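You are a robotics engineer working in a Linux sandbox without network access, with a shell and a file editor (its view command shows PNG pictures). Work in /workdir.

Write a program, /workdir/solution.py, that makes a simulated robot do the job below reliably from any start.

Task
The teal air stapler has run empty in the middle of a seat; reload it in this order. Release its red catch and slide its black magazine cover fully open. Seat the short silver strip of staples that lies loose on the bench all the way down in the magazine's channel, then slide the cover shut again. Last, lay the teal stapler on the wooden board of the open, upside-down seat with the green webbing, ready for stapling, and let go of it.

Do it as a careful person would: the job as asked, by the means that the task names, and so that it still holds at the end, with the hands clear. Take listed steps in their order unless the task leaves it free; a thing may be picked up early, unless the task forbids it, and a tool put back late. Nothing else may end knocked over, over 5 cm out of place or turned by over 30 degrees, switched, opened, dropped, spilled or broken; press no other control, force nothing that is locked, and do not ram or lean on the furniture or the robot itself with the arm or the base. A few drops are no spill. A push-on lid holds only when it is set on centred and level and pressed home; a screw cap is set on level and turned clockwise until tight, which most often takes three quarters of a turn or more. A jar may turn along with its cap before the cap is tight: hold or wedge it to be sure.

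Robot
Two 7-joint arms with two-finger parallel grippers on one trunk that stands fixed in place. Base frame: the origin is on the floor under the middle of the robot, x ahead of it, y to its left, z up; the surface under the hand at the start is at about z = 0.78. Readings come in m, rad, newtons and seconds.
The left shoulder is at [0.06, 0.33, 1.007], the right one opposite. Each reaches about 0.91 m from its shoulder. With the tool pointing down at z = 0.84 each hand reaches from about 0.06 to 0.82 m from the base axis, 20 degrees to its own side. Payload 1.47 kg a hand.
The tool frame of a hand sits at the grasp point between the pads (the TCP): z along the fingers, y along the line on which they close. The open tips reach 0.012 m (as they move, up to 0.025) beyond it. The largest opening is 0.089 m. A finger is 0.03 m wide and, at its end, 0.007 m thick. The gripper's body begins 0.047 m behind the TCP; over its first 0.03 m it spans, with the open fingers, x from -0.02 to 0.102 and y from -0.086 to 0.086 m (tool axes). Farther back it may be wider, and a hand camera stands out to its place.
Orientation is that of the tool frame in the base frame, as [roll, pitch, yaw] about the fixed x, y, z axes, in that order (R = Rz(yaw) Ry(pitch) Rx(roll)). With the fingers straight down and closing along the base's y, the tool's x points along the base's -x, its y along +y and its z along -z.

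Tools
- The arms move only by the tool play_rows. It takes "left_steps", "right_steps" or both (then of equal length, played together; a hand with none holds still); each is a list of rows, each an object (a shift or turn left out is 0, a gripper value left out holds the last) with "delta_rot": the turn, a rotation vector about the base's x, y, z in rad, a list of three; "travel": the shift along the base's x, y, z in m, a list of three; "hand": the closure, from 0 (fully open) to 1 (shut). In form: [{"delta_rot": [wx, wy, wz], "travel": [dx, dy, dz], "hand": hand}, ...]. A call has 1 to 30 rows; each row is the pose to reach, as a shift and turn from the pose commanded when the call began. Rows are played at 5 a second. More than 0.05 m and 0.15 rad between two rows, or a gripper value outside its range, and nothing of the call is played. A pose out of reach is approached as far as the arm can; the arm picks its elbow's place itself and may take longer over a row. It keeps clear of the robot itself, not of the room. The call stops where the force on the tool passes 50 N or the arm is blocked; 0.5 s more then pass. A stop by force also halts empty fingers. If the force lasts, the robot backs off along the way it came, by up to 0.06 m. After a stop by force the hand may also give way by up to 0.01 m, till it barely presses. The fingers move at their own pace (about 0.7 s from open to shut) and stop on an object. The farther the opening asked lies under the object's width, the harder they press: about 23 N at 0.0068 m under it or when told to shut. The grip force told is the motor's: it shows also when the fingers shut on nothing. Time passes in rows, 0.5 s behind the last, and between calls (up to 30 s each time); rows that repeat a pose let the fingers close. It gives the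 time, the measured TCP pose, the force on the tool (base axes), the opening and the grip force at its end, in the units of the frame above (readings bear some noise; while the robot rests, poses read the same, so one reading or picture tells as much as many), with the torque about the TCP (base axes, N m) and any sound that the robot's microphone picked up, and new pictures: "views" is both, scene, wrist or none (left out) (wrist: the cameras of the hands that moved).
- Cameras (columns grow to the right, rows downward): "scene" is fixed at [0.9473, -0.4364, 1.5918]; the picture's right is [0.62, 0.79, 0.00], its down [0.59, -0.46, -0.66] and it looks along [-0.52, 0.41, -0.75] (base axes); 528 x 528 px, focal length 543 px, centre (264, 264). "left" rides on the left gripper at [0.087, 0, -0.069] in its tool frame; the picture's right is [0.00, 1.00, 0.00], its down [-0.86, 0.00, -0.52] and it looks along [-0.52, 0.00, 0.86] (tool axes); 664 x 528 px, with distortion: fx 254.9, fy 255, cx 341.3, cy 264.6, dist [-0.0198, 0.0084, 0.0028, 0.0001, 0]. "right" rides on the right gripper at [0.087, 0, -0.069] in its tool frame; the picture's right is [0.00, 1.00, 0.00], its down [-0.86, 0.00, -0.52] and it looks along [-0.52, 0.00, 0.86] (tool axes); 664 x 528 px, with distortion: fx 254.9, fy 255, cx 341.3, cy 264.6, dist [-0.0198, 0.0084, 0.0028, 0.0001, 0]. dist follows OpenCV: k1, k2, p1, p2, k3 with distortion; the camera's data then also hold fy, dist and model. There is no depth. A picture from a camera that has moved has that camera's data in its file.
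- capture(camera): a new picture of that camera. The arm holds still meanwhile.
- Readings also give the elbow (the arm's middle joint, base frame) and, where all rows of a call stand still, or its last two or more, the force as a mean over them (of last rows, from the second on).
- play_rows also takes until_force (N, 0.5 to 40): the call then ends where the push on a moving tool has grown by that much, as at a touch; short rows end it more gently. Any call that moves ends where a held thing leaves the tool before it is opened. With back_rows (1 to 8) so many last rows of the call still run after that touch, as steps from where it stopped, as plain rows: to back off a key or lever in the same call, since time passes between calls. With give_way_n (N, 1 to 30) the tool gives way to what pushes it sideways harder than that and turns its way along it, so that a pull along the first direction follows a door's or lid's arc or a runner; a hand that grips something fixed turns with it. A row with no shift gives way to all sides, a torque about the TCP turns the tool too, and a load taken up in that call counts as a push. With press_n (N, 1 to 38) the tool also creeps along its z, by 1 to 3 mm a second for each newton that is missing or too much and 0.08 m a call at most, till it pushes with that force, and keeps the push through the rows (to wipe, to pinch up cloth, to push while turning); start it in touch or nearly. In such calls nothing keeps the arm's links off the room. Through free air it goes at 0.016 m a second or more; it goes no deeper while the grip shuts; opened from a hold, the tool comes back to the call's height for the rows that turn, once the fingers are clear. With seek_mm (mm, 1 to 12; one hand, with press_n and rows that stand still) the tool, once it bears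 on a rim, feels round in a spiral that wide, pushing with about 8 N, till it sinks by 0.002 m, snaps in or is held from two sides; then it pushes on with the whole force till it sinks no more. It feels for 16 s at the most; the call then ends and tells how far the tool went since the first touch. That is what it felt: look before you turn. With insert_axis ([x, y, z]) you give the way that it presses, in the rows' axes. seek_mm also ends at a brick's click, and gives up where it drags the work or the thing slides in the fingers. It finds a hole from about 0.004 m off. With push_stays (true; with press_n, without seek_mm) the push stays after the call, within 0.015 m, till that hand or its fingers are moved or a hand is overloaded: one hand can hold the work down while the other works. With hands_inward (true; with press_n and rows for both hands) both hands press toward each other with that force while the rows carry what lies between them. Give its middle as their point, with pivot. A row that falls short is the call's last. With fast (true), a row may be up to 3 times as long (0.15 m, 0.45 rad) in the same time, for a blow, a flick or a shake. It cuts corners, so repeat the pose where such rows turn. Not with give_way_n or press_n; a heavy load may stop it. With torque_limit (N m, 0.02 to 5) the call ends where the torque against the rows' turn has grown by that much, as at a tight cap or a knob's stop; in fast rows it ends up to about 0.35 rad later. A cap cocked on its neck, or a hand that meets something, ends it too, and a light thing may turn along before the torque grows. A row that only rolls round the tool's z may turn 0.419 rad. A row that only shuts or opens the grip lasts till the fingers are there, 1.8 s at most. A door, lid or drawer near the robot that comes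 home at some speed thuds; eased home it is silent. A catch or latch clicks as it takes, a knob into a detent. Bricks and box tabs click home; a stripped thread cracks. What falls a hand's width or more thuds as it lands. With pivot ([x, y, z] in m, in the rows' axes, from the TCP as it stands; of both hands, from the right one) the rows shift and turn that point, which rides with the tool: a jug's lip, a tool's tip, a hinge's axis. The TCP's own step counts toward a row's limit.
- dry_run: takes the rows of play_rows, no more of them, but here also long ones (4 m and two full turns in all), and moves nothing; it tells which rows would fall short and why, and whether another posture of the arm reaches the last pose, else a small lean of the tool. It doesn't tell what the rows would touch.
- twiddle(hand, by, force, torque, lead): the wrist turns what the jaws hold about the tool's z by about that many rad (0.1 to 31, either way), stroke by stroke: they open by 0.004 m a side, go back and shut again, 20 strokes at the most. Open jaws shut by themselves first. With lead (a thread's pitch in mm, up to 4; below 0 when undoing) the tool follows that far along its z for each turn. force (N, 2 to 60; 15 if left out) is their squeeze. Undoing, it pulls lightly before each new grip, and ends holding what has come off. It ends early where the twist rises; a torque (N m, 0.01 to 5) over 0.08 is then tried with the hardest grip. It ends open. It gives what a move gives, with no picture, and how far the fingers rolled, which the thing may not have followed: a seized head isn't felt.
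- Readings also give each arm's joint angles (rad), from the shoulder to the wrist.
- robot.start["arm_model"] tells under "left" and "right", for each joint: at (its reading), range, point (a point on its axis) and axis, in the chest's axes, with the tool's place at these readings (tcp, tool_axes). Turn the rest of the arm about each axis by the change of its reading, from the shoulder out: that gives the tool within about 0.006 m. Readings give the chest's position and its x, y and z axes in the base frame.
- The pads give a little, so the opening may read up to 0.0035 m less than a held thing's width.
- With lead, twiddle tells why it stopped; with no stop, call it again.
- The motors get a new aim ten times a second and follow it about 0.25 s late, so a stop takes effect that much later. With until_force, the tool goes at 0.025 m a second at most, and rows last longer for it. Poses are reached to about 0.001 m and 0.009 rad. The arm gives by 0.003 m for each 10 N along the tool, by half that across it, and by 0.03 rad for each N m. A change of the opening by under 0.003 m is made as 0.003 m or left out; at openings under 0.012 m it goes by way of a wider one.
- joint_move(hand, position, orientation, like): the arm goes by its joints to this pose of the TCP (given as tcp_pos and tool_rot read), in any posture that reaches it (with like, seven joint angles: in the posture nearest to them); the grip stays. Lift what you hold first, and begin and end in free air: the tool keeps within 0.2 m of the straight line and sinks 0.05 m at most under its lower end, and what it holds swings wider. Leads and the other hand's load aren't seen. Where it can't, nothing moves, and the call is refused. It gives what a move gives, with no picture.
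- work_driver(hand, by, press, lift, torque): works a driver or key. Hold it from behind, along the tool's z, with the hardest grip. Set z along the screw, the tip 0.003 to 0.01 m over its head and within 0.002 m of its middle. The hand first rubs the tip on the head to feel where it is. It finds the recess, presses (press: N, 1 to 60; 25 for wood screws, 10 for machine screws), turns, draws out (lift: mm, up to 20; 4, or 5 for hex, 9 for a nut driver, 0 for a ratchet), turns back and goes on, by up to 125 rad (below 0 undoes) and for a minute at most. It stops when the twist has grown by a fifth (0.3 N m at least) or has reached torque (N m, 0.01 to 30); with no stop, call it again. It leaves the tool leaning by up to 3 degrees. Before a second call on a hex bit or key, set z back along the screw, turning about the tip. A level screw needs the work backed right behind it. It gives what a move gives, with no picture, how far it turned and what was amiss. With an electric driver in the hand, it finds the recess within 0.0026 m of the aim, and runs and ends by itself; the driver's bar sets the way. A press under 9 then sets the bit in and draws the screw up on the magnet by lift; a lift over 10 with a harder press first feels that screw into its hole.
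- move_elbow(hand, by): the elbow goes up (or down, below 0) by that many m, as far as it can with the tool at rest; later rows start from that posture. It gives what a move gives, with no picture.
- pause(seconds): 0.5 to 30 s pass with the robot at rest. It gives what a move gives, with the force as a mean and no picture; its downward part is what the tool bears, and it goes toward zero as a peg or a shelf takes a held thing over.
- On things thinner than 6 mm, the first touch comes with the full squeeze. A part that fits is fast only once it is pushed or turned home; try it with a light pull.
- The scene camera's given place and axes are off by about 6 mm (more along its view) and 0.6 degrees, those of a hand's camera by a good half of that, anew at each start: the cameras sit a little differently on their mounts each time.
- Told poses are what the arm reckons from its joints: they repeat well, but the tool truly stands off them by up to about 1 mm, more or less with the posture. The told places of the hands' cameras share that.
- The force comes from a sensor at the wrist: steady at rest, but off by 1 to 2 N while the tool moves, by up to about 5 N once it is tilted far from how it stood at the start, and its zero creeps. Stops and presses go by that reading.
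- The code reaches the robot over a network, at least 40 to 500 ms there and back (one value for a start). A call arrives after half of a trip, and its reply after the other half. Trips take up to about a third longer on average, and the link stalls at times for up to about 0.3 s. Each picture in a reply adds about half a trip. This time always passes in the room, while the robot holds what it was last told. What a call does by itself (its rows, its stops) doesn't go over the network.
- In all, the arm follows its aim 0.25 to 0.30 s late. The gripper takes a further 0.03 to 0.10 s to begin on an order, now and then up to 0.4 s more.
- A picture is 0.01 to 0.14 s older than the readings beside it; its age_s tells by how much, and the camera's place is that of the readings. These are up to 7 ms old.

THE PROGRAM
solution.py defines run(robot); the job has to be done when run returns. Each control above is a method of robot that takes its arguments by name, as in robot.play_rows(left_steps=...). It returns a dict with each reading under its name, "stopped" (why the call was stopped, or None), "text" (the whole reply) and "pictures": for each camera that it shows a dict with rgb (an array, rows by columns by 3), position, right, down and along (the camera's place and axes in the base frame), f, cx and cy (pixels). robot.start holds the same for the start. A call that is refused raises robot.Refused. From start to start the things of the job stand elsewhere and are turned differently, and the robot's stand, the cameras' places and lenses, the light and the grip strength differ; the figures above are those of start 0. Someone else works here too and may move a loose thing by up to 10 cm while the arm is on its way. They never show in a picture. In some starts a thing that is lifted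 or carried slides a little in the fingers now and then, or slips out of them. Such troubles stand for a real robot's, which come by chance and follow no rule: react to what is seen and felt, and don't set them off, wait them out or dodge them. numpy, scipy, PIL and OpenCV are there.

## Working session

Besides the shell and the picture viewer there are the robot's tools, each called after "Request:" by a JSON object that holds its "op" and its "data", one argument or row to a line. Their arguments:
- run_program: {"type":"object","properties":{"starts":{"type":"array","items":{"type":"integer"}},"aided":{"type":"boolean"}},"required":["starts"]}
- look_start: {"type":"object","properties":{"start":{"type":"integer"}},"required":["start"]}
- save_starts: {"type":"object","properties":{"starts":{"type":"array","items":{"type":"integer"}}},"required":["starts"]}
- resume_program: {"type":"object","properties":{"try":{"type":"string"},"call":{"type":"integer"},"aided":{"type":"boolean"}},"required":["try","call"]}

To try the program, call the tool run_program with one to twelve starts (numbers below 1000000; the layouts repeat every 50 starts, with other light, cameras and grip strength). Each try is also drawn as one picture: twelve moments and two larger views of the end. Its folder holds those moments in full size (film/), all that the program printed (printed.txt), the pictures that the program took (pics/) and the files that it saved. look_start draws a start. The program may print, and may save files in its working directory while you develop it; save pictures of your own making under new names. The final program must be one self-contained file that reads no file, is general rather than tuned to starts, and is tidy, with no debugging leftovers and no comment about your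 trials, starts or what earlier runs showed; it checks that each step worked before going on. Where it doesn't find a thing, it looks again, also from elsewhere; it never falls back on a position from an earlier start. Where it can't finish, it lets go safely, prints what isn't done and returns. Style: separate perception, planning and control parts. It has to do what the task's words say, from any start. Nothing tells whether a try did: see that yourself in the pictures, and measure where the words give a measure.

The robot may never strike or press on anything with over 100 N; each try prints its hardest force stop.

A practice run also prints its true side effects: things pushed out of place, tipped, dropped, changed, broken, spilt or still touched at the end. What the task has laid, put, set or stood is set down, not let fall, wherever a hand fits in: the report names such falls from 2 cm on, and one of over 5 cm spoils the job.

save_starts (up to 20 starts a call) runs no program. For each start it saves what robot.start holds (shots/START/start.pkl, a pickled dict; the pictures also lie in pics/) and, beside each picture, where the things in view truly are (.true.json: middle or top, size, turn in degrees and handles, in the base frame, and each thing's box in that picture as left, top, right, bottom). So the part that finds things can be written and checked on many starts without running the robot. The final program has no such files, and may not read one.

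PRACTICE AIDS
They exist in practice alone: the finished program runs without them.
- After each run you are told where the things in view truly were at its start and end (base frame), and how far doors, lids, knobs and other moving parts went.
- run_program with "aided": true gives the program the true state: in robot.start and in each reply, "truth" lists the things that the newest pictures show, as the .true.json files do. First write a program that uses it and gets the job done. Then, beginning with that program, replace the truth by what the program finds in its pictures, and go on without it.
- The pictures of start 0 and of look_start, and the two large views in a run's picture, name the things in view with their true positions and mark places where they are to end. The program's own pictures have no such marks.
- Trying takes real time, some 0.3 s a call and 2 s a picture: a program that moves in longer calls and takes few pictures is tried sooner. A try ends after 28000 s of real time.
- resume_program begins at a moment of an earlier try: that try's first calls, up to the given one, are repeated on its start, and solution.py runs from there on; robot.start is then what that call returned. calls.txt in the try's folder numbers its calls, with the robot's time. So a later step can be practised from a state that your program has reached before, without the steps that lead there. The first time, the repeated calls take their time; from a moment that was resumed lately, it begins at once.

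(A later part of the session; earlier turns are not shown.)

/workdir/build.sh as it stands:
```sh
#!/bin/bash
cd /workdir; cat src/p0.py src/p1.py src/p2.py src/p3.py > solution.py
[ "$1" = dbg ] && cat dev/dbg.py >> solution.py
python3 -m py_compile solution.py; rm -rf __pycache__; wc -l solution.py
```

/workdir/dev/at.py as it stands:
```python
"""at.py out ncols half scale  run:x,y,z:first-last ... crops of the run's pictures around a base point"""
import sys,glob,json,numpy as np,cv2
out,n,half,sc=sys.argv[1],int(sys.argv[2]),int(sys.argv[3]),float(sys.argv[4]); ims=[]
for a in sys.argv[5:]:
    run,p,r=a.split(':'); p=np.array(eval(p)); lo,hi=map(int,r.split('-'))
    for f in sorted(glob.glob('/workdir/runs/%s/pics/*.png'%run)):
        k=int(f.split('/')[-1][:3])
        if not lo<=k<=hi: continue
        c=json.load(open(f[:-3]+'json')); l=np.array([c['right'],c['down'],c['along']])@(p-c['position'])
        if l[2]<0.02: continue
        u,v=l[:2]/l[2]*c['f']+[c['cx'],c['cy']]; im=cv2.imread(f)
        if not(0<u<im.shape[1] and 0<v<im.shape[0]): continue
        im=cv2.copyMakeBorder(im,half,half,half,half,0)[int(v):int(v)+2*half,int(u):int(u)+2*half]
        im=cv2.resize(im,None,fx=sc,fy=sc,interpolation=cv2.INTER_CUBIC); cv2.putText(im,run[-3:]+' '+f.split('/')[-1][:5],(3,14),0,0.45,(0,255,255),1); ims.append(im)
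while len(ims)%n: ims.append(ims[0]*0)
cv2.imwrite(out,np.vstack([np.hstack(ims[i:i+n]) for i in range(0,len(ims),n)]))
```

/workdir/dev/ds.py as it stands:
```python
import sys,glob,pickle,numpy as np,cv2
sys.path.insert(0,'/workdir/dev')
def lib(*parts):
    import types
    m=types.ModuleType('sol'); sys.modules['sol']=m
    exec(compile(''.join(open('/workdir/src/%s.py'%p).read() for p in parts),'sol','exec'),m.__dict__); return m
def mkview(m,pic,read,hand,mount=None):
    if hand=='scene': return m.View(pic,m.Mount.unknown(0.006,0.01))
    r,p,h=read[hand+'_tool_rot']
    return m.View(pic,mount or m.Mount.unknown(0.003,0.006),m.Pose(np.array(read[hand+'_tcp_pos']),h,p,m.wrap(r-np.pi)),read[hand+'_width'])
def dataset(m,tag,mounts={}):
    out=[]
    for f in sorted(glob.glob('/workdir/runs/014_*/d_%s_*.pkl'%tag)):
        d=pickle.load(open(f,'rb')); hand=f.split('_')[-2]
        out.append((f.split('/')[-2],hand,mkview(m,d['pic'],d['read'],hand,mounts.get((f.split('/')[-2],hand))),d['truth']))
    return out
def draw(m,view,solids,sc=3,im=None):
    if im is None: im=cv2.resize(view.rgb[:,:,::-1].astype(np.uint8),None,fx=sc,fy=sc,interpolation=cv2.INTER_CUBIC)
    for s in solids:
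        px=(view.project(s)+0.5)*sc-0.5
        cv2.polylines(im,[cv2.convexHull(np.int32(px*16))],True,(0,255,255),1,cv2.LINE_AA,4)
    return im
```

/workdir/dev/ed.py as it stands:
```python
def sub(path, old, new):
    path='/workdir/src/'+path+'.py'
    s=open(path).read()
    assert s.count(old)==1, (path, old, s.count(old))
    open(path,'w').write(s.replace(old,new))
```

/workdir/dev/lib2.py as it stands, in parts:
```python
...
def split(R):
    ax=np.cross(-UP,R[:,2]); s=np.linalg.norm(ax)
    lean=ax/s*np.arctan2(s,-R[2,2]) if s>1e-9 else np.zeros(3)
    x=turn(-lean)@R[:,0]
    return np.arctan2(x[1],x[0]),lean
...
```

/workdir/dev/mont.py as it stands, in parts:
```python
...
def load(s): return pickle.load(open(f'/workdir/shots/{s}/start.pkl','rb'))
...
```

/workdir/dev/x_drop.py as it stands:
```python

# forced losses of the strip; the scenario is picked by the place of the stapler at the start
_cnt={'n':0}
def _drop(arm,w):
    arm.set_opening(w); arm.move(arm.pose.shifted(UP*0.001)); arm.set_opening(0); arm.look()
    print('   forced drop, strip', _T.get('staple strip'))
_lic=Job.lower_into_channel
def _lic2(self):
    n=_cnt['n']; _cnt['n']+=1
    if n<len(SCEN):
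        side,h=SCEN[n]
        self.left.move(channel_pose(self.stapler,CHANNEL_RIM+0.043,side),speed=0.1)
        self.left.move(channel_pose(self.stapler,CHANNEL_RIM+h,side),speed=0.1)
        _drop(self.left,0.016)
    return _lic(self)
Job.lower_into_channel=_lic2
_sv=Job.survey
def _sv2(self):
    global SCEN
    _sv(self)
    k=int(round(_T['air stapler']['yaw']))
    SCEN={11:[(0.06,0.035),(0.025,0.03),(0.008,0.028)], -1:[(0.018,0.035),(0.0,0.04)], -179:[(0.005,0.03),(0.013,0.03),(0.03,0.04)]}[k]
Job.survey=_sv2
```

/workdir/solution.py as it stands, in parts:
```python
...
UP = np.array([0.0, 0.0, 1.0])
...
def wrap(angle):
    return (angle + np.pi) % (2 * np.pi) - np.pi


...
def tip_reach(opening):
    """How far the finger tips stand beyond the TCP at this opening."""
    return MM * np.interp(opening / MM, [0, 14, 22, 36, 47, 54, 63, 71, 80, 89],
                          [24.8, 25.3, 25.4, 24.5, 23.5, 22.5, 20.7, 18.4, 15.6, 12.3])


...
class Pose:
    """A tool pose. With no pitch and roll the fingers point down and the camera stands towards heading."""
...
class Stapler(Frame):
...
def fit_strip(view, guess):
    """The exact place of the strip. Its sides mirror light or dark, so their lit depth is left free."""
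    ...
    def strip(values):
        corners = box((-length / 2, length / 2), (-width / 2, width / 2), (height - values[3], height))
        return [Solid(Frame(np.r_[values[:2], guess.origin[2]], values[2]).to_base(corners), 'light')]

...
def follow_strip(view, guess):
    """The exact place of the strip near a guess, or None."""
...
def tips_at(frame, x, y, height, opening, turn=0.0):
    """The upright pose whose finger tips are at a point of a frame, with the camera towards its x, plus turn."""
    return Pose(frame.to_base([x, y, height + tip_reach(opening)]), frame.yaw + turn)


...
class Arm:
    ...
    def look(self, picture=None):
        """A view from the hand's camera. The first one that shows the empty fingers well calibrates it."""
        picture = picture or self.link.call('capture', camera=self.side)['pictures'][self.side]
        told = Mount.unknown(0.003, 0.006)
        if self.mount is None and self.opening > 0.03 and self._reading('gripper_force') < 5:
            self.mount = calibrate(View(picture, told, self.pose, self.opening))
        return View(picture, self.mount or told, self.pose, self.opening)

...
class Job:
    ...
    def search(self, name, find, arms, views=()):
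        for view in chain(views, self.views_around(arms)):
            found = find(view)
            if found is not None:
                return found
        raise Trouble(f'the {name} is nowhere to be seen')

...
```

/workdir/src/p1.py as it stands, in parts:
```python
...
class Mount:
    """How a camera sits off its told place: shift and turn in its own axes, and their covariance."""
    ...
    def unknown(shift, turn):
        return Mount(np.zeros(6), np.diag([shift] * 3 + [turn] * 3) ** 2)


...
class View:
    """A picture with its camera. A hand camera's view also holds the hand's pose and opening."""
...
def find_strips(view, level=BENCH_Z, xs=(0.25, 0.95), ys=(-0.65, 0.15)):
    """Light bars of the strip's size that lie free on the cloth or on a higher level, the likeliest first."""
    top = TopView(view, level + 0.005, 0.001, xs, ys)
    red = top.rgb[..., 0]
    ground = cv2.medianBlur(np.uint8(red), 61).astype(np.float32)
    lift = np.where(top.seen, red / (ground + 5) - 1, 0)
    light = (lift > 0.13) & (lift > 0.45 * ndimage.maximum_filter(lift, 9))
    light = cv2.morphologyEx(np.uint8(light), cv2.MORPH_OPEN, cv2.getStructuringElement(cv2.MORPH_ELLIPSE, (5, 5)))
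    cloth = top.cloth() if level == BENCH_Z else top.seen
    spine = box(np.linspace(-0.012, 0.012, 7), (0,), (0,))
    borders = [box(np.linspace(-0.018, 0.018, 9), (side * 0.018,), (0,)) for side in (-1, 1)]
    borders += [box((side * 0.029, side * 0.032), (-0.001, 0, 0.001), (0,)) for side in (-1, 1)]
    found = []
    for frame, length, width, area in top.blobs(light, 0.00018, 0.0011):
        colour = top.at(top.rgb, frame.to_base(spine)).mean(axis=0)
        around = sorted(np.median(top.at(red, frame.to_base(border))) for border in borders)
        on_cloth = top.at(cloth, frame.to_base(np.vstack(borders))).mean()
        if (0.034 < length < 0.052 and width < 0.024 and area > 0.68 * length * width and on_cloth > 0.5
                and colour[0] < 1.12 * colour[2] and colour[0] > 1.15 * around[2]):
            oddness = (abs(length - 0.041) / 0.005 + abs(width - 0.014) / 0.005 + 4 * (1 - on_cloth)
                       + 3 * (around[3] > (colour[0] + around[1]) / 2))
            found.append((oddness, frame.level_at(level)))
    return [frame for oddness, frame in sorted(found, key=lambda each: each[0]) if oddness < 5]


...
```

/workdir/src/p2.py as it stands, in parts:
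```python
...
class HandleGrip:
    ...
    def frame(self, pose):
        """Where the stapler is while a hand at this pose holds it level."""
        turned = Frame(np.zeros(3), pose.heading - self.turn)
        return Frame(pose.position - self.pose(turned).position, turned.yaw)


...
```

```bash
cd /workdir && python3 dev/tr.py 026_start3 160 330 | grep -vE "park|stapler True|inspect|views_ar" | cut -c1-140 | head -75; for s in 3 6 15; do ls runs/026_start$s/pics | grep png | tail -16 | tr '\n' ' '; echo; done
```

```text
== 026_start3
 160.8 lower_into_channel play l [0.5283, -0.1258, 0.863] h-92 w0.0 g22 F [-0.3, 0.2, 0.0]
 162.2 strip_is_seated play l [0.5302, -0.1086, 0.8942] h-92 w30.0 g0 F [0.0, 0.4, 0.1]
      strip_in_channel (None, {'name': 'staple strip', 'centre': [0.587, -0.153, 0.783], 'size': [0.04, 0.012, 0.006], 'yaw': -40.0, 'tilt':
 173.9 hover_over_strip play r [0.5847, -0.1521, 0.9122] h-40 w54.0 g0 F [0.2, 0.0, 0.3]
      fit_strip (([0.5863, -0.1528, 0.78], 139.7), ([0.587, -0.153, 0.783], -40.0))
 175.6 free_strip play r [0.5862, -0.1533, 0.8594] h-40 w0.0 g22 F [0.1, -0.3, 0.1]
 180.8 free_strip play r [0.5871, -0.1535, 0.8103] h-40 w0.0 g22 F [0.2, 0.1, 0.5] TOUCH
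 184.6 free_strip play r [0.6055, -0.1304, 0.8102] h-40 w0.0 g23 F [-1.0, -1.6, 3.7]
 186.4 free_strip play r [0.6054, -0.1299, 1.0091] h-40 w0.0 g22 F [0.4, -0.8, 0.1]
 190.8 hover_over_strip play r [0.5867, -0.1531, 0.9124] h50 w54.0 g0 F [0.4, -0.1, 0.3]
      fit_strip (([0.5988, -0.1357, 0.78], 139.2), ([0.601, -0.135, 0.783], -40.0))
 191.7 hover_over_strip play r [0.599, -0.1364, 0.9118] h49 w54.0 g0 F [0.2, -0.1, 0.1]
      fit_strip (([0.599, -0.1354, 0.78], 139.9), ([0.601, -0.135, 0.783], -40.0))
 198.5 pick_strip play r [0.599, -0.1351, 0.892] h-130 w54.0 g0 F [-0.1, -0.2, 0.1]
 200.1 pick_strip play r [0.5985, -0.1332, 0.8582] h-130 w54.0 g0 F [0.2, -0.1, -0.1]
 202.9 pick_strip play r [0.5998, -0.1375, 0.8254] h-130 w54.0 g0 F [0.2, -0.2, -0.1]
 204.8 pick_strip play r [0.5994, -0.1372, 1.0104] h-130 w54.0 g0 F [0.2, -0.3, -0.2]
 210.3 hover_over_strip play r [0.5989, -0.1348, 0.9121] h-40 w54.0 g0 F [0.3, 0.2, 0.0]
      fit_strip (([0.5999, -0.1348, 0.78], 140.1), ([0.601, -0.135, 0.783], -40.0))
 211.5 free_strip play r [0.6008, -0.1345, 0.8596] h-40 w0.0 g23 F [0.4, 0.0, 0.2]
 216.9 free_strip play r [0.6, -0.135, 0.8103] h-40 w0.0 g23 F [0.2, -0.3, 0.9] TOUCH
 220.7 free_strip play r [0.6191, -0.1121, 0.8108] h-40 w0.0 g23 F [-0.1, -0.2, 2.8]
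 222.5 free_strip play r [0.6189, -0.1125, 1.0097] h-40 w0.0 g23 F [0.5, -0.4, -0.2]
 227.2 hover_over_strip play r [0.5999, -0.1343, 0.9117] h-130 w54.4 g0 F [0.3, -0.2, 0.1]
      fit_strip (([0.6149, -0.1195, 0.78], 139.9), ([0.614, -0.121, 0.783], -40.0))
 228.1 hover_over_strip play r [0.615, -0.1205, 0.9125] h-130 w54.4 g0 F [0.3, 0.0, 0.1]
      fit_strip (([0.6148, -0.1193, 0.78], 139.7), ([0.614, -0.121, 0.783], -40.0))
 235.1 pick_strip play r [0.6142, -0.1186, 0.8917] h50 w54.4 g0 F [0.4, -0.5, 0.2]
 236.0 pick_strip play r [0.6144, -0.12, 0.8572] h49 w54.4 g0 F [0.7, -0.4, -0.2]
 238.0 pick_strip play r [0.6155, -0.1181, 0.8258] h50 w54.4 g0 F [0.4, -0.1, 0.3]
 240.0 pick_strip play r [0.6154, -0.1185, 1.0093] h50 w54.4 g0 F [0.3, -0.3, -0.1]
 248.3 hover_over_strip play r [0.6122, -0.121, 0.912] h-40 w54.4 g0 F [0.7, -0.3, -0.3]
      fit_strip (([0.6145, -0.1209, 0.78], 139.8), ([0.614, -0.121, 0.783], -40.0))
 249.5 free_strip play r [0.6155, -0.1202, 0.8612] h-40 w0.0 g23 F [0.5, 0.1, 0.2]
 254.7 free_strip play r [0.614, -0.1215, 0.8102] h-40 w0.0 g21 F [0.8, 0.1, 0.5] TOUCH
 258.5 free_strip play r [0.5952, -0.1443, 0.8102] h-40 w0.0 g23 F [1.2, 0.6, 2.5]
 260.3 free_strip play r [0.594, -0.1447, 1.009] h-40 w0.0 g22 F [0.0, -0.2, 0.0]
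 264.7 hover_over_strip play r [0.6147, -0.1204, 0.9115] h50 w54.0 g0 F [0.3, -0.1, -0.3]
      fit_strip (([0.5977, -0.1394, 0.78], 138.9), ([0.6, -0.138, 0.783], -40.0))
 265.7 hover_over_strip play r [0.5979, -0.139, 0.9129] h49 w54.0 g0 F [-0.2, 0.5, -0.1]
      fit_strip (([0.5976, -0.1397, 0.78], 139.2), ([0.6, -0.138, 0.783], -40.0))
 266.9 pick_strip play r [0.5978, -0.1401, 0.858] h49 w54.0 g0 F [0.3, -0.2, -0.2]
 268.9 pick_strip play r [0.5977, -0.1401, 0.8247] h49 w54.0 g0 F [0.4, 0.0, 0.1]
 270.8 pick_strip play r [0.5978, -0.1407, 1.0103] h49 w54.0 g0 F [0.4, -0.4, 0.0]
 279.2 hover_over_strip play r [0.5967, -0.1378, 0.9119] h-39 w54.0 g0 F [0.4, 0.1, 0.0]
      fit_strip (([0.599, -0.1383, 0.78], 140.2), ([0.6, -0.138, 0.783], -40.0))
 280.9 free_strip play r [0.5992, -0.1381, 0.86] h-40 w0.0 g22 F [0.5, -0.1, -0.3]
 286.2 free_strip play r [0.599, -0.1385, 0.8101] h-40 w0.0 g22 F [0.2, -0.2, 0.5] TOUCH
 290.0 free_strip play r [0.6184, -0.1156, 0.809] h-40 w0.0 g23 F [0.2, 0.1, -0.1]
 291.9 free_strip play r [0.618, -0.1156, 1.0101] h-40 w0.0 g22 F [0.5, 0.4, -0.3]
 296.3 hover_over_strip play r [0.5993, -0.1382, 0.9132] h-130 w54.0 g0 F [0.1, 0.0, -0.2]
      fit_strip (([0.6102, -0.1256, 0.78], 141.3), ([0.61, -0.126, 0.783], -39.0))
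 297.6 pick_strip play r [0.61, -0.1254, 0.8571] h-129 w54.0 g0 F [0.5, -0.3, 0.2]
 299.6 pick_strip play r [0.6105, -0.1251, 0.8256] h-129 w54.0 g0 F [0.4, 0.3, 0.3]
 301.7 pick_strip play r [0.6103, -0.1257, 1.0102] h-129 w54.0 g0 F [0.4, 0.1, 0.1]
 307.1 hover_over_strip play r [0.6085, -0.126, 0.9134] h-39 w54.0 g0 F [0.3, 0.1, 0.5]
      fit_strip (([0.6093, -0.1261, 0.78], 141.9), ([0.61, -0.126, 0.783], -39.0))
 308.8 free_strip play r [0.6093, -0.1263, 0.8593] h-38 w0.0 g22 F [0.4, -0.3, 0.0]
 313.9 free_strip play r [0.6094, -0.1258, 0.8104] h-38 w0.0 g22 F [0.3, -0.2, 0.3] TOUCH
 317.7 free_strip play r [0.6281, -0.1025, 0.8088] h-38 w0.0 g22 F [0.3, -0.3, 0.1]
 319.6 free_strip play r [0.6282, -0.1025, 1.0102] h-38 w0.0 g22 F [0.2, 0.1, 0.2]
 324.0 hover_over_strip play r [0.609, -0.1261, 0.9126] h-128 w54.4 g0 F [0.5, -0.2, 0.1]
      fit_strip (([0.6199, -0.1137, 0.78], 142.2), ([0.61, -0.126, 0.783], -39.0))
 325.3 pick_strip play r [0.6202, -0.1127, 0.8575] h-128 w54.4 g0 F [0.2, -0.1, -0.1]
 327.3 pick_strip play r [0.6198, -0.1144, 0.8256] h-128 w54.4 g0 F [0.3, -0.1, 0.1]
 329.3 pick_strip play r [0.6191, -0.1143, 1.0093] h-128 w54.4 g0 F [0.5, -0.2, -0.3]
251_left.png 255_left.png 258_right.png 259_right.png 261_right.png 262_right.png 263_left.png 264_scene.png 266_right.png 268_right.png 270_right.png 272_right.png 275_left.png 278_left.png 280_left.png 282_scene.png 
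106_left.png 110_left.png 114_right.png 115_right.png 117_right.png 118_right.png 119_left.png 120_scene.png 122_right.png 124_right.png 127_right.png 129_right.png 133_left.png 135_left.png 137_left.png 139_scene.png 
215_right.png 216_left.png 217_scene.png 219_right.png 221_right.png 222_right.png 223_left.png 224_scene.png 226_right.png 228_right.png 230_right.png 232_right.png 236_left.png 238_left.png 240_left.png 242_scene.png 
```

```bash
cd /workdir && python3 dev/at.py dev/m.png 7 60 1.6 026_start3:0.607,-0.128,0.783:118-225 026_start3:0.554,-0.127,0.786:258-262 026_start6:0.52,-0.123,0.786:114-118 026_start15:0.53,-0.129,0.786:214-222
```

```text
(no output)
```

View /workdir/dev/m.png

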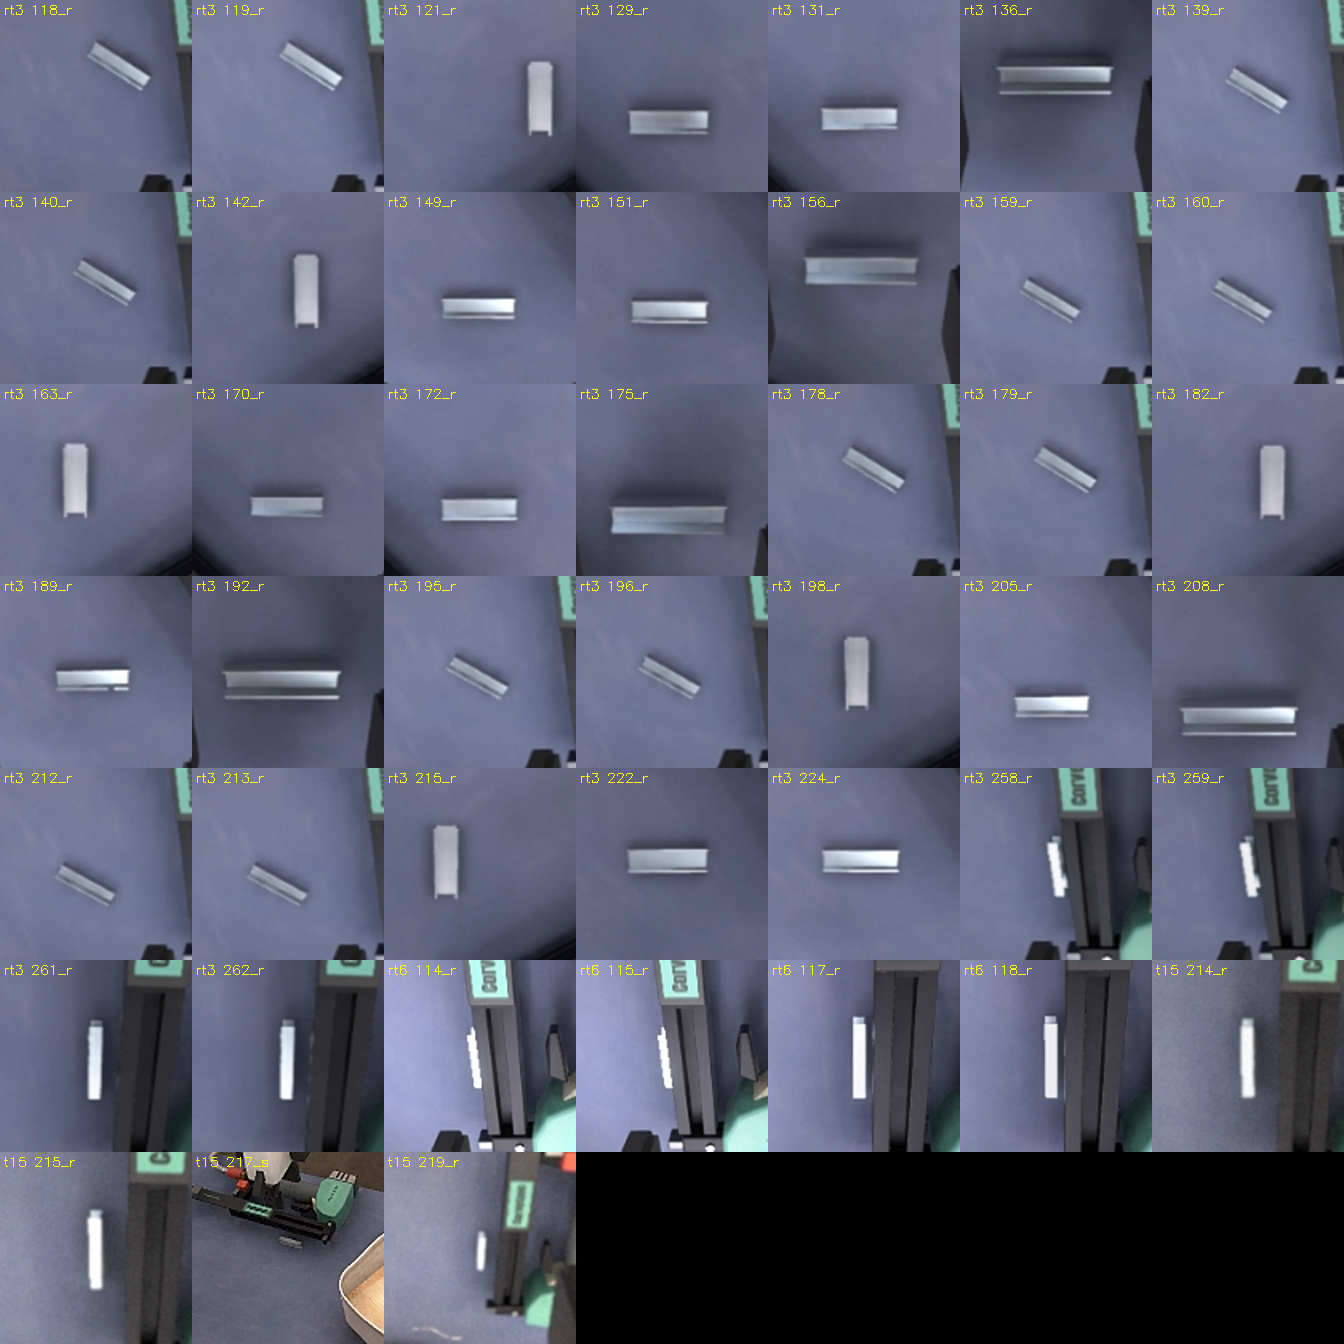

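```bash
cd /workdir/dev && python3 - <<'EOF'
from ed import sub
sub('p0','''    def near(self, other, distance, angle):''','''    def aligned(self, yaw):
        """For a thing whose ends are alike: this frame or its half turn, whichever is nearer to a yaw."""
        return replace(self, yaw=yaw + wrap(2 * (self.yaw - yaw)) / 2)

    def near(self, other, distance, angle):''')
sub('p1','''    """The exact place of the strip. Its sides mirror light or dark, so their lit depth is left free."""''',
'''    """The exact place of the flat strip, or None. Its sides mirror light or dark, so their lit depth is free."""''')
sub('p1','''    """The exact place of the strip near a guess, or None."""''','''    """The place of the strip near a guess, as exact as the picture gives it, or None."""''')
sub('p1','''    return next(filter(None, (fit_strip(view, strip) for strip in strips)), None)
''','''    found = chain(filter(None, (fit_strip(view, strip) for strip in strips)), strips)
    return next((strip.aligned(guess.yaw) for strip in found), None)
''')
sub('p2','''    heading = wrap(2 * (strip.yaw + turn + np.pi / 2 + 0.7)) / 2 - 0.7
    return Pose(strip.origin + UP * (height + tip_reach(opening)), heading)
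''','''    return tips_at(strip, 0, 0, height, opening, turn + np.pi / 2)
''')
sub('p2','''STRIP_OPENING = 0.054 ''','''STRIP_YAW = -2.3        # around which the right wrist takes the strip at ease
STRIP_OPENING = 0.054 ''')
sub('p3','''            guess = self.strip or self.search('strip', find, [arm, self.left])
''','''            guess = (self.strip or self.search('strip', find, [arm, self.left])).aligned(STRIP_YAW)
''')
sub('p3','''        strip = follow_strip(arm.look(), self.strip)
        if strip is not None and strip.near(self.strip, 0.012, 0.4):
''','''        strip = follow_strip(arm.look(), self.strip) or self.strip
        if strip.near(self.strip, 0.012, 0.4):
''')
EOF
cd ..; ./build.sh dbg; cat dev/x_drop.py >> solution.py
```

```text
1486 solution.py
```

Request:
{"op": "run_program", "data": {
  "starts": [3,6,15],
  "aided": true
}}

```text
start 3: the program ran to its end; ended at 342 s after 192 calls; force stops 0; side effects: none; picture: runs/027_start3/film.png
truly, at the start (base frame, m): magazine cover middle [0.62, -0.077, 0.813], slid to 0.0 (shut 0.0, open 0.095); staple strip middle [0.71, -0.34, 0.783], turned -28.0 degrees; teal stapler magazine top [0.568, -0.087, 0.797], turned 11.0 degrees; air stapler middle [0.639, -0.125, 0.803], turned 11.0 degrees; board of the open seat top [0.624, 0.308, 0.85], turned -121.0 degrees; loose thread middle [0.519, 0.045, 0.781]; loose thread middle [0.628, 0.0, 0.781]; seat cover edge middle [0.619, 0.31, 0.841], its own corners [[0.555, 0.628, 0.882], [0.301, 0.213, 0.882], [0.69, 0.012, 0.885], [0.919, 0.388, 0.886]], 36% lying open; stapler trigger middle [0.587, -0.119, 0.803], turned to -0.0 degrees (shut 0.0, open 17.0); open seat middle [0.622, 0.305, 0.817], turned -121.0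 degrees; seat wadding middle [0.429, 0.421, 0.841], its own corners [[0.505, 0.57, 0.852], [0.331, 0.3, 0.854], [0.331, 0.243, 0.829], [0.543, 0.589, 0.829]], 86% lying open; teal stapler catch middle [0.7, -0.086, 0.816], slid to -0.0 (shut 0.0, open 0.01)
truly, at the end (base frame, m): magazine cover middle [0.526, -0.269, 0.813], slid to 0.095 (shut 0.0, open 0.095); staple strip middle [0.555, -0.126, 0.786], turned -92.0 degrees; teal stapler magazine top [0.53, -0.121, 0.797], turned -92.0 degrees; air stapler middle [0.477, -0.182, 0.803], turned -92.0 degrees; board of the open seat top [0.624, 0.308, 0.85], turned -121.0 degrees; seat wadding middle [0.429, 0.421, 0.841], its own corners [[0.505, 0.57, 0.852], [0.331, 0.3, 0.854], [0.331, 0.243, 0.829], [0.543, 0.589, 0.829]], 86% lying open; seat cover edge middle [0.619, 0.31, 0.841], its own corners [[0.555, 0.628, 0.882], [0.301, 0.213, 0.882], [0.69, 0.012, 0.885], [0.919, 0.388, 0.886]], 36% lying open; teal stapler catch middle [0.493, -0.249, 0.816], slid to 0.01 (shut 0.0, open 0.01); open seat middle [0.622, 0.305, 0.817], turned -121.0 degrees; stapler trigger middle [0.494, -0.133, 0.803], turned to -0.0 degrees (shut 0.0, open 17.0)
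truly, parts that move: magazine cover slides from 0 (shut) to 95 (open) mm: 0 at the start, 0 to 95 on the way, 95 at the end; stapler trigger turns from 0 (shut) to 17 (open) degrees: -0 at the start, -0 to -0 on the way, -0 at the end; teal stapler catch slides from 0 (shut) to 10 (open) mm: -0 at the start, -0 to 10 on the way, 10 at the end
Done: find the things.
Done: put the stapler where both hands reach it.
Done: release the catch.
Done: open the cover.
   forced drop, strip {'name': 'staple strip', 'centre': [0.597, -0.138, 0.786], 'size': [0.04, 0.012, 0.006], 'yaw': -41.0, 'tilt': 90, 'foot_top_z': [0.78, 0.792]}
The strip is not in the channel yet; looking for it again.
   forced drop, strip {'name': 'staple strip', 'centre': [0.555, -0.126, 0.786], 'size': [0.04, 0.012, 0.006], 'yaw': -92.0, 'tilt': 90, 'foot_top_z': [0.78, 0.792]}
The strip is not in the channel yet; looking for it again.
Stopped: the strip is nowhere to be seen. Not done: seat the strip; shut the cover; lay the stapler on the board.

start 6: the program ran to its end; ended at 226 s after 130 calls; force stops 0; side effects: none; picture: runs/027_start6/film.png
truly, at the start (base frame, m): magazine cover middle [0.599, -0.11, 0.813], slid to 0.0 (shut 0.0, open 0.095); staple strip middle [0.66, -0.34, 0.783], turned -28.0 degrees; teal stapler magazine top [0.546, -0.108, 0.797], turned -1.0 degrees; air stapler middle [0.607, -0.161, 0.803], turned -1.0 degrees; board of the open seat top [0.574, 0.308, 0.85], turned -121.0 degrees; loose thread middle [0.469, 0.045, 0.781]; stapler trigger middle [0.558, -0.144, 0.803], turned to -0.0 degrees (shut 0.0, open 17.0); seat cover edge middle [0.569, 0.31, 0.841], its own corners [[0.505, 0.628, 0.882], [0.251, 0.213, 0.882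], [0.64, 0.012, 0.885], [0.869, 0.388, 0.886]], 36% lying open; loose thread middle [0.578, 0.0, 0.781]; open seat middle [0.572, 0.305, 0.817], turned -121.0 degrees; air hose middle [0.473, -0.27, 0.694]; teal stapler catch middle [0.674, -0.135, 0.816], slid to -0.0 (shut 0.0, open 0.01); seat wadding middle [0.379, 0.421, 0.841], its own corners [[0.455, 0.57, 0.852], [0.281, 0.3, 0.854], [0.281, 0.243, 0.829], [0.493, 0.589, 0.829]], 86% lying open; loose thread middle [0.789, -0.247, 0.781]
truly, at the end (base frame, m): magazine cover middle [0.494, -0.27, 0.813], slid to 0.095 (shut 0.0, open 0.095); staple strip middle [0.521, -0.125, 0.786], turned -93.0 degrees; teal stapler magazine top [0.501, -0.122, 0.797], turned -93.0 degrees; air stapler middle [0.447, -0.182, 0.803], turned -93.0 degrees; board of the open seat top [0.574, 0.308, 0.85], turned -121.0 degrees; seat wadding middle [0.379, 0.421, 0.841], its own corners [[0.455, 0.57, 0.852], [0.281, 0.3, 0.854], [0.281, 0.243, 0.829], [0.493, 0.589, 0.829]], 86% lying open; seat cover edge middle [0.569, 0.31, 0.841], its own corners [[0.505, 0.628, 0.882], [0.251, 0.213, 0.882], [0.64, 0.012, 0.885], [0.869, 0.388, 0.886]], 36% lying open; teal stapler catch middle [0.461, -0.25, 0.816], slid to 0.01 (shut 0.0, open 0.01); open seat middle [0.572, 0.305, 0.817], turned -121.0 degrees; stapler trigger middle [0.465, -0.133, 0.803], turned to -0.0 degrees (shut 0.0, open 17.0)
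truly, parts that move: magazine cover slides from 0 (shut) to 95 (open) mm: 0 at the start, 0 to 95 on the way, 95 at the end; stapler trigger turns from 0 (shut) to 17 (open) degrees: -0 at the start, -0 to -0 on the way, -0 at the end; teal stapler catch slides from 0 (shut) to 10 (open) mm: -0 at the start, -0 to 10 on the way, 10 at the end
Done: find the things.
Done: put the stapler where both hands reach it.
Done: release the catch.
Done: open the cover.
   forced drop, strip {'name': 'staple strip', 'centre': [0.521, -0.125, 0.786], 'size': [0.04, 0.012, 0.006], 'yaw': -93.0, 'tilt': 90, 'foot_top_z': [0.78, 0.792]}
The strip is not in the channel yet; looking for it again.
Stopped: the strip is nowhere to be seen. Not done: seat the strip; shut the cover; lay the stapler on the board.

start 15: the program ran to its end; ended at 608 s after 323 calls; force stops 0; side effects: none; picture: runs/027_start15/film.png
truly, at the start (base frame, m): magazine cover middle [0.503, -0.3, 0.813], slid to 0.0 (shut 0.0, open 0.095); staple strip middle [0.66, -0.34, 0.783], turned -28.0 degrees; teal stapler magazine top [0.555, -0.3, 0.797], turned -179.0 degrees; air stapler middle [0.493, -0.249, 0.803], turned -179.0 degrees; board of the open seat top [0.574, 0.308, 0.85], turned -121.0 degrees; teal stapler catch middle [0.426, -0.277, 0.816], slid to -0.0 (shut 0.0, open 0.01); loose thread middle [0.469, 0.045, 0.781]; loose thread middle [0.578, 0.0, 0.781]; stapler trigger middle [0.542, -0.264, 0.803], turned to -0.0 degrees (shut 0.0, open 17.0); seat cover edge middle [0.569, 0.31, 0.841], its own corners [[0.505, 0.628, 0.882], [0.251, 0.213, 0.882], [0.64, 0.012, 0.885], [0.869, 0.388, 0.886]], 36% lying open; open seat middle [0.572, 0.305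, 0.817], turned -121.0 degrees; loose thread middle [0.731, -0.463, 0.781]
truly, at the end (base frame, m): magazine cover middle [0.753, 0.259, 0.883], slid to 0.0 (shut 0.0, open 0.095); teal stapler magazine top [0.78, 0.304, 0.867], turned -121.0 degrees; air stapler middle [0.705, 0.278, 0.873], turned -121.0 degrees; board of the open seat top [0.574, 0.308, 0.85], turned -121.0 degrees; seat wadding middle [0.379, 0.421, 0.841], its own corners [[0.455, 0.57, 0.852], [0.281, 0.3, 0.854], [0.281, 0.243, 0.829], [0.492, 0.589, 0.829]], 86% lying open; seat cover edge middle [0.568, 0.309, 0.84], its own corners [[0.505, 0.628, 0.882], [0.252, 0.213, 0.882], [0.637, 0.017, 0.885], [0.869, 0.388, 0.886]], 38% lying open; open seat middle [0.572, 0.305, 0.817], turned -121.0 degrees; teal stapler catch middle [0.685, 0.212, 0.886], slid to 0.01 (shut 0.0, open 0.01); stapler trigger middle [0.744, 0.312, 0.873], turned to -0.0 degrees (shut 0.0, open 17.0)
truly, parts that move: magazine cover slides from 0 (shut) to 95 (open) mm: 0 at the start, 0 to 95 on the way, 0 at the end; teal stapler catch slides from 0 (shut) to 10 (open) mm: -0 at the start, -0 to 10 on the way, 10 at the end; stapler trigger turns from 0 (shut) to 17 (open) degrees: -0 at the start, -0 to -0 on the way, -0 at the end
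Done: find the things.
Done: put the stapler where both hands reach it.
Done: release the catch.
Done: open the cover.
   forced drop, strip {'name': 'staple strip', 'centre': [0.506, -0.127, 0.815], 'size': [0.04, 0.012, 0.006], 'yaw': -92.0, 'tilt': 90, 'foot_top_z': [0.809, 0.821]}
The strip is not in the channel yet; looking for it again.
   forced drop, strip {'name': 'staple strip', 'centre': [0.513, -0.127, 0.815], 'size': [0.04, 0.012, 0.006], 'yaw': 89.0, 'tilt': 90, 'foot_top_z': [0.809, 0.821]}
The strip is not in the channel yet; looking for it again.
The strip is not in the channel yet; looking for it again.
   forced drop, strip {'name': 'staple strip', 'centre': [0.532, -0.128, 0.786], 'size': [0.04, 0.012, 0.006], 'yaw': -92.0, 'tilt': 90, 'foot_top_z': [0.78, 0.792]}
The strip is not in the channel yet; looking for it again.
Done: seat the strip.
Done: shut the cover.
The stapler slipped out of the hand.
Done: lay the stapler on the board.
```

```bash
cd /workdir && cat >> dev/ds.py <<'EOF'
def runview(m,run,k,opening=0.054):
    import json
    from scipy.spatial.transform import Rotation
    f=glob.glob('/workdir/runs/%s/pics/%03d_*.png'%(run,k))[0]; c=json.load(open(f[:-3]+'json')); c['rgb']=cv2.imread(f)[:,:,::-1]
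    if 'scene' in f: return m.View(c,m.Mount.unknown(0.006,0.01))
    C=np.array([[0,1,0],[-0.856,0,-0.517],[-0.517,0,0.856]]); R=np.array([c['right'],c['down'],c['along']]).T@C
    r,p,h=Rotation.from_matrix(R).as_euler('xyz')
    return m.View(c,m.Mount.unknown(0.003,0.006),m.Pose(np.array(c['position'])-R@[0.087,0,-0.069],h,p,m.wrap(r-np.pi)),opening)
EOF
cat > dev/t7.py <<'EOF'
from ds import *
src=''.join(open('/workdir/src/%s.py'%p).read() for p in ('p0','p1','p2'))
src=src.replace("        if (0.034 < length","        if np.linalg.norm(frame.origin[:2]-TGT)<0.025: print('    l%.0f w%.0f fill%.2f cloth%.2f'%(length*1e3,width*1e3,area/length/width,on_cloth),colour.round(),np.round(around))\n        if (0.034 < length")
import types; m=types.ModuleType('sol'); sys.modules['sol']=m; exec(src,m.__dict__)
for run,p,lo in (('027_start3',(0.555,-0.126),185),('027_start6',(0.521,-0.125),110)):
    m.TGT=np.array(p)
    for f in sorted(glob.glob('/workdir/runs/%s/pics/*right.png'%run)):
        k=int(f.split('/')[-1][:3])
        if k<lo: continue
        v=runview(m,run,k); print(run,k,v.tool.position.round(3),round(np.degrees(v.tool.heading)))
        S=m.find_strips(v,m.BENCH_Z,(p[0]-.17,p[0]+.17),(p[1]-.17,p[1]+.17)); print('      ->',[s.origin.round(3)[:2].tolist() for s in S])
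EOF
cd dev; python3 t7.py
```

```text
027_start3 186 [ 0.52 -0.15  1.06] 90
    l42 w7 fill0.87 cloth0.70 [242. 242. 245.] [54. 67. 74. 95.]
      -> [[0.553, -0.128]]
027_start3 189 [ 0.619 -0.4    1.059] 0
    l40 w7 fill0.76 cloth0.60 [168. 171. 181.] [ 29.  70.  78. 101.]
      -> [[0.55, -0.122]]
027_start3 201 [ 0.545 -0.101  0.941] -1
    l41 w7 fill0.86 cloth0.50 [159. 163. 173.] [26. 55. 69. 86.]
      -> []
027_start3 202 [ 0.545 -0.101  0.941] -1
    l41 w7 fill0.88 cloth0.50 [166. 170. 181.] [27. 57. 71. 89.]
      -> []
027_start3 206 [ 0.549 -0.3    1.06 ] -90
    l49 w7 fill0.88 cloth0.70 [223. 223. 227.] [51. 66. 66. 88.]
      -> [[0.556, -0.125]]
027_start3 208 [ 0.599 -0.2    1.06 ] 0
    l41 w8 fill0.84 cloth0.70 [212. 212. 222.] [21. 71. 74. 95.]
      -> [[0.551, -0.123]]
027_start3 210 [ 0.519 -0.15   1.059] 90
    l43 w7 fill0.87 cloth0.70 [243. 243. 246.] [53. 67. 76. 96.]
      -> [[0.553, -0.128]]
027_start3 212 [ 0.62 -0.4   1.06] 0
    l41 w7 fill0.81 cloth0.50 [156. 159. 169.] [25. 63. 72. 95.]
      -> []
027_start6 121 [ 0.456 -0.17   0.96 ] -93
    l43 w8 fill0.79 cloth0.70 [254. 255. 255.] [ 93. 126. 126. 151.]
      -> [[0.527, -0.12]]
027_start6 122 [ 0.456 -0.17   0.96 ] -93
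    l44 w7 fill0.81 cloth0.70 [255. 255. 255.] [ 98. 127. 130. 159.]
      -> [[0.526, -0.12]]
027_start6 125 [ 0.522 -0.122  0.913] 87
    l46 w7 fill0.82 cloth0.63 [242. 242. 244.] [ 46.  83.  96. 115.]
      -> [[0.518, -0.129]]
027_start6 131 [ 0.518 -0.129  0.912] -3
    l42 w9 fill0.68 cloth0.30 [144. 144. 155.] [ 61.  73.  77. 104.]
      -> []
027_start6 132 [ 0.518 -0.13   0.911] -3
    l42 w11 fill0.56 cloth0.37 [146. 147. 161.] [ 55.  83.  88. 114.]
      -> []
027_start6 136 [ 0.549 -0.3    1.06 ] -90
    l49 w8 fill0.82 cloth0.70 [255. 255. 255.] [ 83. 100. 104. 137.]
      -> [[0.524, -0.123]]
027_start6 138 [ 0.599 -0.2    1.059] 0
      -> []
027_start6 141 [ 0.519 -0.15   1.061] 90
    l44 w7 fill0.83 cloth0.70 [255. 255. 255.] [ 70.  98. 104. 132.]
      -> [[0.517, -0.127]]
027_start6 143 [ 0.62  -0.401  1.06 ] 0
      -> []
```

```bash
cd /workdir && for s in 3 6; do python3 dev/tr.py 027_start$s 150 345 | grep -E "hover|free_strip|pick_strip|fit_strip|in_channel" | cut -c1-140 | tail -12; done;  python3 dev/tr.py 027_start15 150 560 | grep -E "free_strip|hand_over|put_strip|in_channel" | cut -c1-150 | head -70
```

```text
 201.8 pick_strip play r [0.6031, -0.1297, 0.802] h-130 w54.0 g0 F [0.3, -0.5, 0.9] TOUCH
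 202.7 pick_strip play r [0.603, -0.1308, 0.8045] h-130 w54.0 g0 F [0.2, -0.3, -0.1]
 204.4 pick_strip play r [0.6028, -0.1298, 0.8046] h-130 w40.0 g27 F [0.1, 0.0, 0.3]
 206.0 pick_strip play r [0.6026, -0.1301, 0.8448] h-130 w40.0 g28 F [0.0, -0.1, 0.0]
      strip_in_channel (None, {'name': 'staple strip', 'centre': [0.555, -0.126, 0.786], 'size': [0.04, 0.012, 0.006], 'yaw': -92.0, 'tilt':
 255.6 hover_over_strip play r [0.556, -0.1216, 0.9125] h88 w54.0 g0 F [0.4, -0.3, 0.0]
      fit_strip (None, ([0.555, -0.126, 0.786], -92.0))
 256.8 free_strip play r [0.5541, -0.1294, 0.8594] h90 w0.0 g22 F [0.7, -0.1, -0.5]
 260.6 free_strip play r [0.5539, -0.1285, 0.8256] h90 w0.0 g23 F [0.0, -0.1, 0.3] TOUCH
 262.4 free_strip play r [0.5533, -0.1287, 1.0101] h90 w0.0 g22 F [0.0, -0.5, -0.2]
 266.9 hover_over_strip play r [0.5532, -0.1292, 0.9124] h-0 w54.4 g0 F [0.3, -0.3, -0.2]
 303.9 hover_over_strip play r [0.5458, -0.1011, 0.9413] h-1 w54.4 g0 F [0.4, -0.2, 0.1]
      strip_in_channel (None, {'name': 'staple strip', 'centre': [0.521, -0.125, 0.786], 'size': [0.04, 0.012, 0.006], 'yaw': -93.0, 'tilt':
 178.1 hover_over_strip play r [0.5226, -0.121, 0.9129] h87 w54.0 g0 F [0.1, 0.2, 0.3]
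      fit_strip (([0.5183, -0.1295, 0.78], 87.3), ([0.521, -0.125, 0.786], -93.0))
 179.2 free_strip play r [0.5188, -0.1298, 0.8604] h88 w0.0 g23 F [-0.4, -0.1, -0.4]
 182.3 free_strip play r [0.518, -0.1294, 0.8338] h88 w0.0 g22 F [-0.1, -0.3, 0.4] TOUCH
 184.1 free_strip play r [0.518, -0.1301, 1.0107] h88 w0.0 g22 F [-0.3, -0.1, -0.1]
 188.5 hover_over_strip play r [0.5188, -0.1293, 0.9122] h-3 w54.4 g0 F [-0.3, 0.1, 0.3]
 150.1 hand_over play r [0.5898, -0.191, 0.8445] h-90 w54.1 g0 F [-0.1, -0.1, 0.0]
 152.0 hand_over play r [0.5888, -0.2343, 0.8881] h-90 w54.1 g0 F [0.3, 0.0, 0.3]
      strip_in_channel ((-0.06199999999999996), {'name': 'staple strip', 'centre': [0.506, -0.127, 0.815], 'size': [0.04, 0.012, 0.006], 'yaw': -92.0,
      plan_hand_over [ 0.589 -0.176  0.83 ]
 212.3 hand_over play r [0.5894, -0.1917, 0.8447] h-90 w39.9 g28 F [-0.2, 0.1, 0.1]
 213.1 hand_over play r [0.5879, -0.1917, 0.8455] h-90 w39.9 g28 F [0.1, 0.1, -0.2]
 214.0 hand_over play r [0.5889, -0.1914, 0.8455] h-89 w39.9 g28 F [0.4, -0.3, -0.3]
 219.0 hand_over play l [0.5889, -0.1233, 0.8838] h-0 w24.1 g0 F [-0.2, -0.1, 0.6]
 220.6 hand_over play l [0.5887, -0.1408, 0.8642] h-0 w24.1 g0 F [-0.5, 0.3, 0.4]
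 221.5 hand_over play l [0.5896, -0.1404, 0.8653] h-0 w24.1 g0 F [-0.3, -0.1, 0.2]
 222.3 hand_over play l [0.5882, -0.141, 0.8658] h0 w24.1 g0 F [-0.4, -0.2, 0.3]
 224.3 hand_over play l [0.5892, -0.1587, 0.8476] h-0 w24.1 g0 F [-0.6, -0.4, -0.1]
 225.3 hand_over play l [0.5894, -0.1583, 0.8486] h-0 w7.3 g28 F [-1.1, 0.7, 2.0]
 226.4 hand_over play r [0.59, -0.1911, 0.8449] h-90 w54.1 g0 F [0.2, -0.2, 0.3]
 228.2 hand_over play r [0.5882, -0.2343, 0.8876] h-90 w54.1 g0 F [0.5, 0.0, 0.1]
      strip_in_channel (None, {'name': 'staple strip', 'centre': [0.513, -0.127, 0.815], 'size': [0.04, 0.012, 0.006], 'yaw': 89.0, 'tilt': 90, 'foot_
      plan_hand_over [ 0.589 -0.176  0.83 ]
 284.1 hand_over play r [0.5885, -0.192, 0.8458] h-90 w39.9 g28 F [0.5, -0.3, 0.3]
 284.9 hand_over play r [0.5884, -0.191, 0.8446] h-90 w39.9 g28 F [-0.1, 0.1, 0.3]
 285.7 hand_over play r [0.5885, -0.1913, 0.8455] h-90 w39.9 g28 F [0.6, 0.2, 0.1]
 290.6 hand_over play l [0.5887, -0.1235, 0.884] h0 w24.1 g0 F [0.0, -0.3, 0.2]
 292.2 hand_over play l [0.5886, -0.1404, 0.8644] h0 w24.1 g0 F [-0.7, 0.5, 0.3]
 293.0 hand_over play l [0.5888, -0.1415, 0.8655] h0 w24.1 g0 F [-0.6, 0.2, 0.3]
 293.8 hand_over play l [0.5882, -0.1405, 0.8654] h-0 w24.1 g0 F [-0.6, 0.1, 0.4]
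 295.9 hand_over play l [0.5894, -0.1592, 0.8482] h0 w24.1 g0 F [-0.7, 0.2, 0.2]
 297.1 hand_over play l [0.5895, -0.1587, 0.8479] h0 w0.0 g23 F [-0.4, -0.1, 0.3]
 298.1 hand_over play l [0.5895, -0.1587, 0.8479] h0 w24.1 g0 F [-0.7, -0.1, 0.3]
 299.9 hand_over play l [0.5885, -0.1159, 0.8898] h0 w24.1 g0 F [-0.3, 0.1, 0.2]
 306.4 put_strip_back play r [0.5894, -0.1766, 0.8522] h-90 w39.9 g28 F [0.5, 0.4, 0.1]
 311.6 put_strip_back play r [0.5881, -0.1749, 0.8043] h-90 w39.9 g28 F [0.1, 0.3, 0.8] TOUCH
 312.6 put_strip_back play r [0.5881, -0.1749, 0.8042] h-90 w54.1 g0 F [0.1, 0.3, 0.3]
 314.4 put_strip_back play r [0.5883, -0.1753, 1.0096] h-90 w54.1 g0 F [0.2, 0.8, -0.1]
 321.9 free_strip play r [0.5858, -0.1788, 0.86] h-1 w0.0 g14 F [0.0, 0.6, 0.0]
 326.7 free_strip play r [0.5854, -0.1792, 0.8159] h-1 w0.0 g22 F [0.1, 0.6, 0.6] TOUCH
 330.5 free_strip play r [0.5846, -0.2082, 0.8138] h-1 w0.0 g15 F [0.5, 0.8, 0.2]
 332.7 free_strip play r [0.5848, -0.2078, 1.0108] h-1 w0.0 g15 F [0.4, 0.8, 0.1]
      plan_hand_over [ 0.589 -0.176  0.83 ]
 351.5 hand_over play r [0.5899, -0.1915, 0.8451] h-90 w39.9 g28 F [0.5, 0.3, 0.4]
 352.4 hand_over play r [0.5884, -0.1905, 0.8447] h-90 w39.9 g28 F [0.7, 0.3, 0.1]
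 353.2 hand_over play r [0.5886, -0.1914, 0.8449] h-90 w39.9 g28 F [0.6, 0.0, 0.0]
 354.1 hand_over play r [0.5901, -0.1914, 0.8451] h-90 w39.9 g28 F [0.7, 0.4, 0.0]
 358.7 hand_over play l [0.5893, -0.1233, 0.8833] h0 w24.1 g0 F [-0.5, 0.0, 0.3]
 360.3 hand_over play l [0.5888, -0.1413, 0.8654] h0 w24.1 g0 F [-0.1, 0.2, 0.1]
 361.1 hand_over play l [0.589, -0.1408, 0.8655] h0 w24.1 g0 F [-0.3, 0.3, 0.1]
 363.1 hand_over play l [0.5892, -0.1583, 0.8474] h0 w24.1 g0 F [-0.4, 0.0, 0.2]
 364.4 hand_over play l [0.5892, -0.1587, 0.8478] h0 w5.9 g27 F [-0.5, -1.5, 1.6]
 365.4 hand_over play r [0.5899, -0.1916, 0.8457] h-90 w54.1 g0 F [0.3, 0.4, 0.1]
 367.2 hand_over play r [0.5891, -0.2341, 0.8874] h-90 w54.1 g0 F [0.6, 0.4, 0.0]
      strip_in_channel (None, {'name': 'staple strip', 'centre': [0.532, -0.128, 0.786], 'size': [0.04, 0.012, 0.006], 'yaw': -92.0, 'tilt': 90, 'foot
 400.8 free_strip play r [0.5301, -0.1323, 0.8597] h89 w0.0 g22 F [0.5, 0.6, 0.4]
 405.8 free_strip play r [0.5292, -0.1307, 0.8157] h89 w0.0 g23 F [0.6, 0.8, 0.3] TOUCH
 409.6 free_strip play r [0.5592, -0.1319, 0.8128] h89 w0.0 g22 F [0.5, 0.6, 0.5]
 411.4 free_strip play r [0.5586, -0.1319, 1.0104] h89 w0.0 g22 F [0.5, 0.8, 0.2]
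      plan_hand_over [ 0.589 -0.176  0.83 ]
 435.6 hand_over play r [0.5898, -0.1917, 0.8453] h-89 w39.9 g28 F [0.6, 0.5, 0.1]
 436.4 hand_over play r [0.5893, -0.1912, 0.8455] h-91 w39.9 g27 F [0.8, 0.1, 0.2]
 437.3 hand_over play r [0.5881, -0.1914, 0.8457] h-90 w39.9 g28 F [1.0, 0.3, 0.1]
 438.1 hand_over play r [0.5903, -0.1929, 0.8457] h-90 w39.9 g28 F [0.9, 0.5, 0.2]
 442.7 hand_over play l [0.5891, -0.1232, 0.884] h0 w24.1 g0 F [-0.3, -0.1, 0.7]
 444.6 hand_over play l [0.5885, -0.1407, 0.8648] h0 w24.1 g0 F [-0.6, 0.1, 0.0]
 445.6 hand_over play l [0.5895, -0.1405, 0.8647] h0 w24.1 g0 F [-0.4, 0.0, 0.3]
 446.4 hand_over play l [0.589, -0.1416, 0.8664] h-0 w24.1 g0 F [-0.6, -0.3, 0.0]
 448.5 hand_over play l [0.5891, -0.1584, 0.847] h0 w24.1 g0 F [-0.6, 0.0, 0.1]
 449.7 hand_over play l [0.5888, -0.1593, 0.8481] h0 w5.9 g27 F [-0.8, -2.5, 2.2]
 450.7 hand_over play r [0.59, -0.1919, 0.8459] h-90 w54.1 g0 F [0.7, 0.5, -0.2]
 452.4 hand_over play r [0.5889, -0.2348, 0.888] h-90 w54.1 g0 F [0.8, 0.4, -0.1]
      strip_in_channel ((-0.05649999999999995), {'name': 'staple strip', 'centre': [0.502, -0.127, 0.803], 'size': [0.04, 0.012, 0.006], 'yaw': 88.0, 
```

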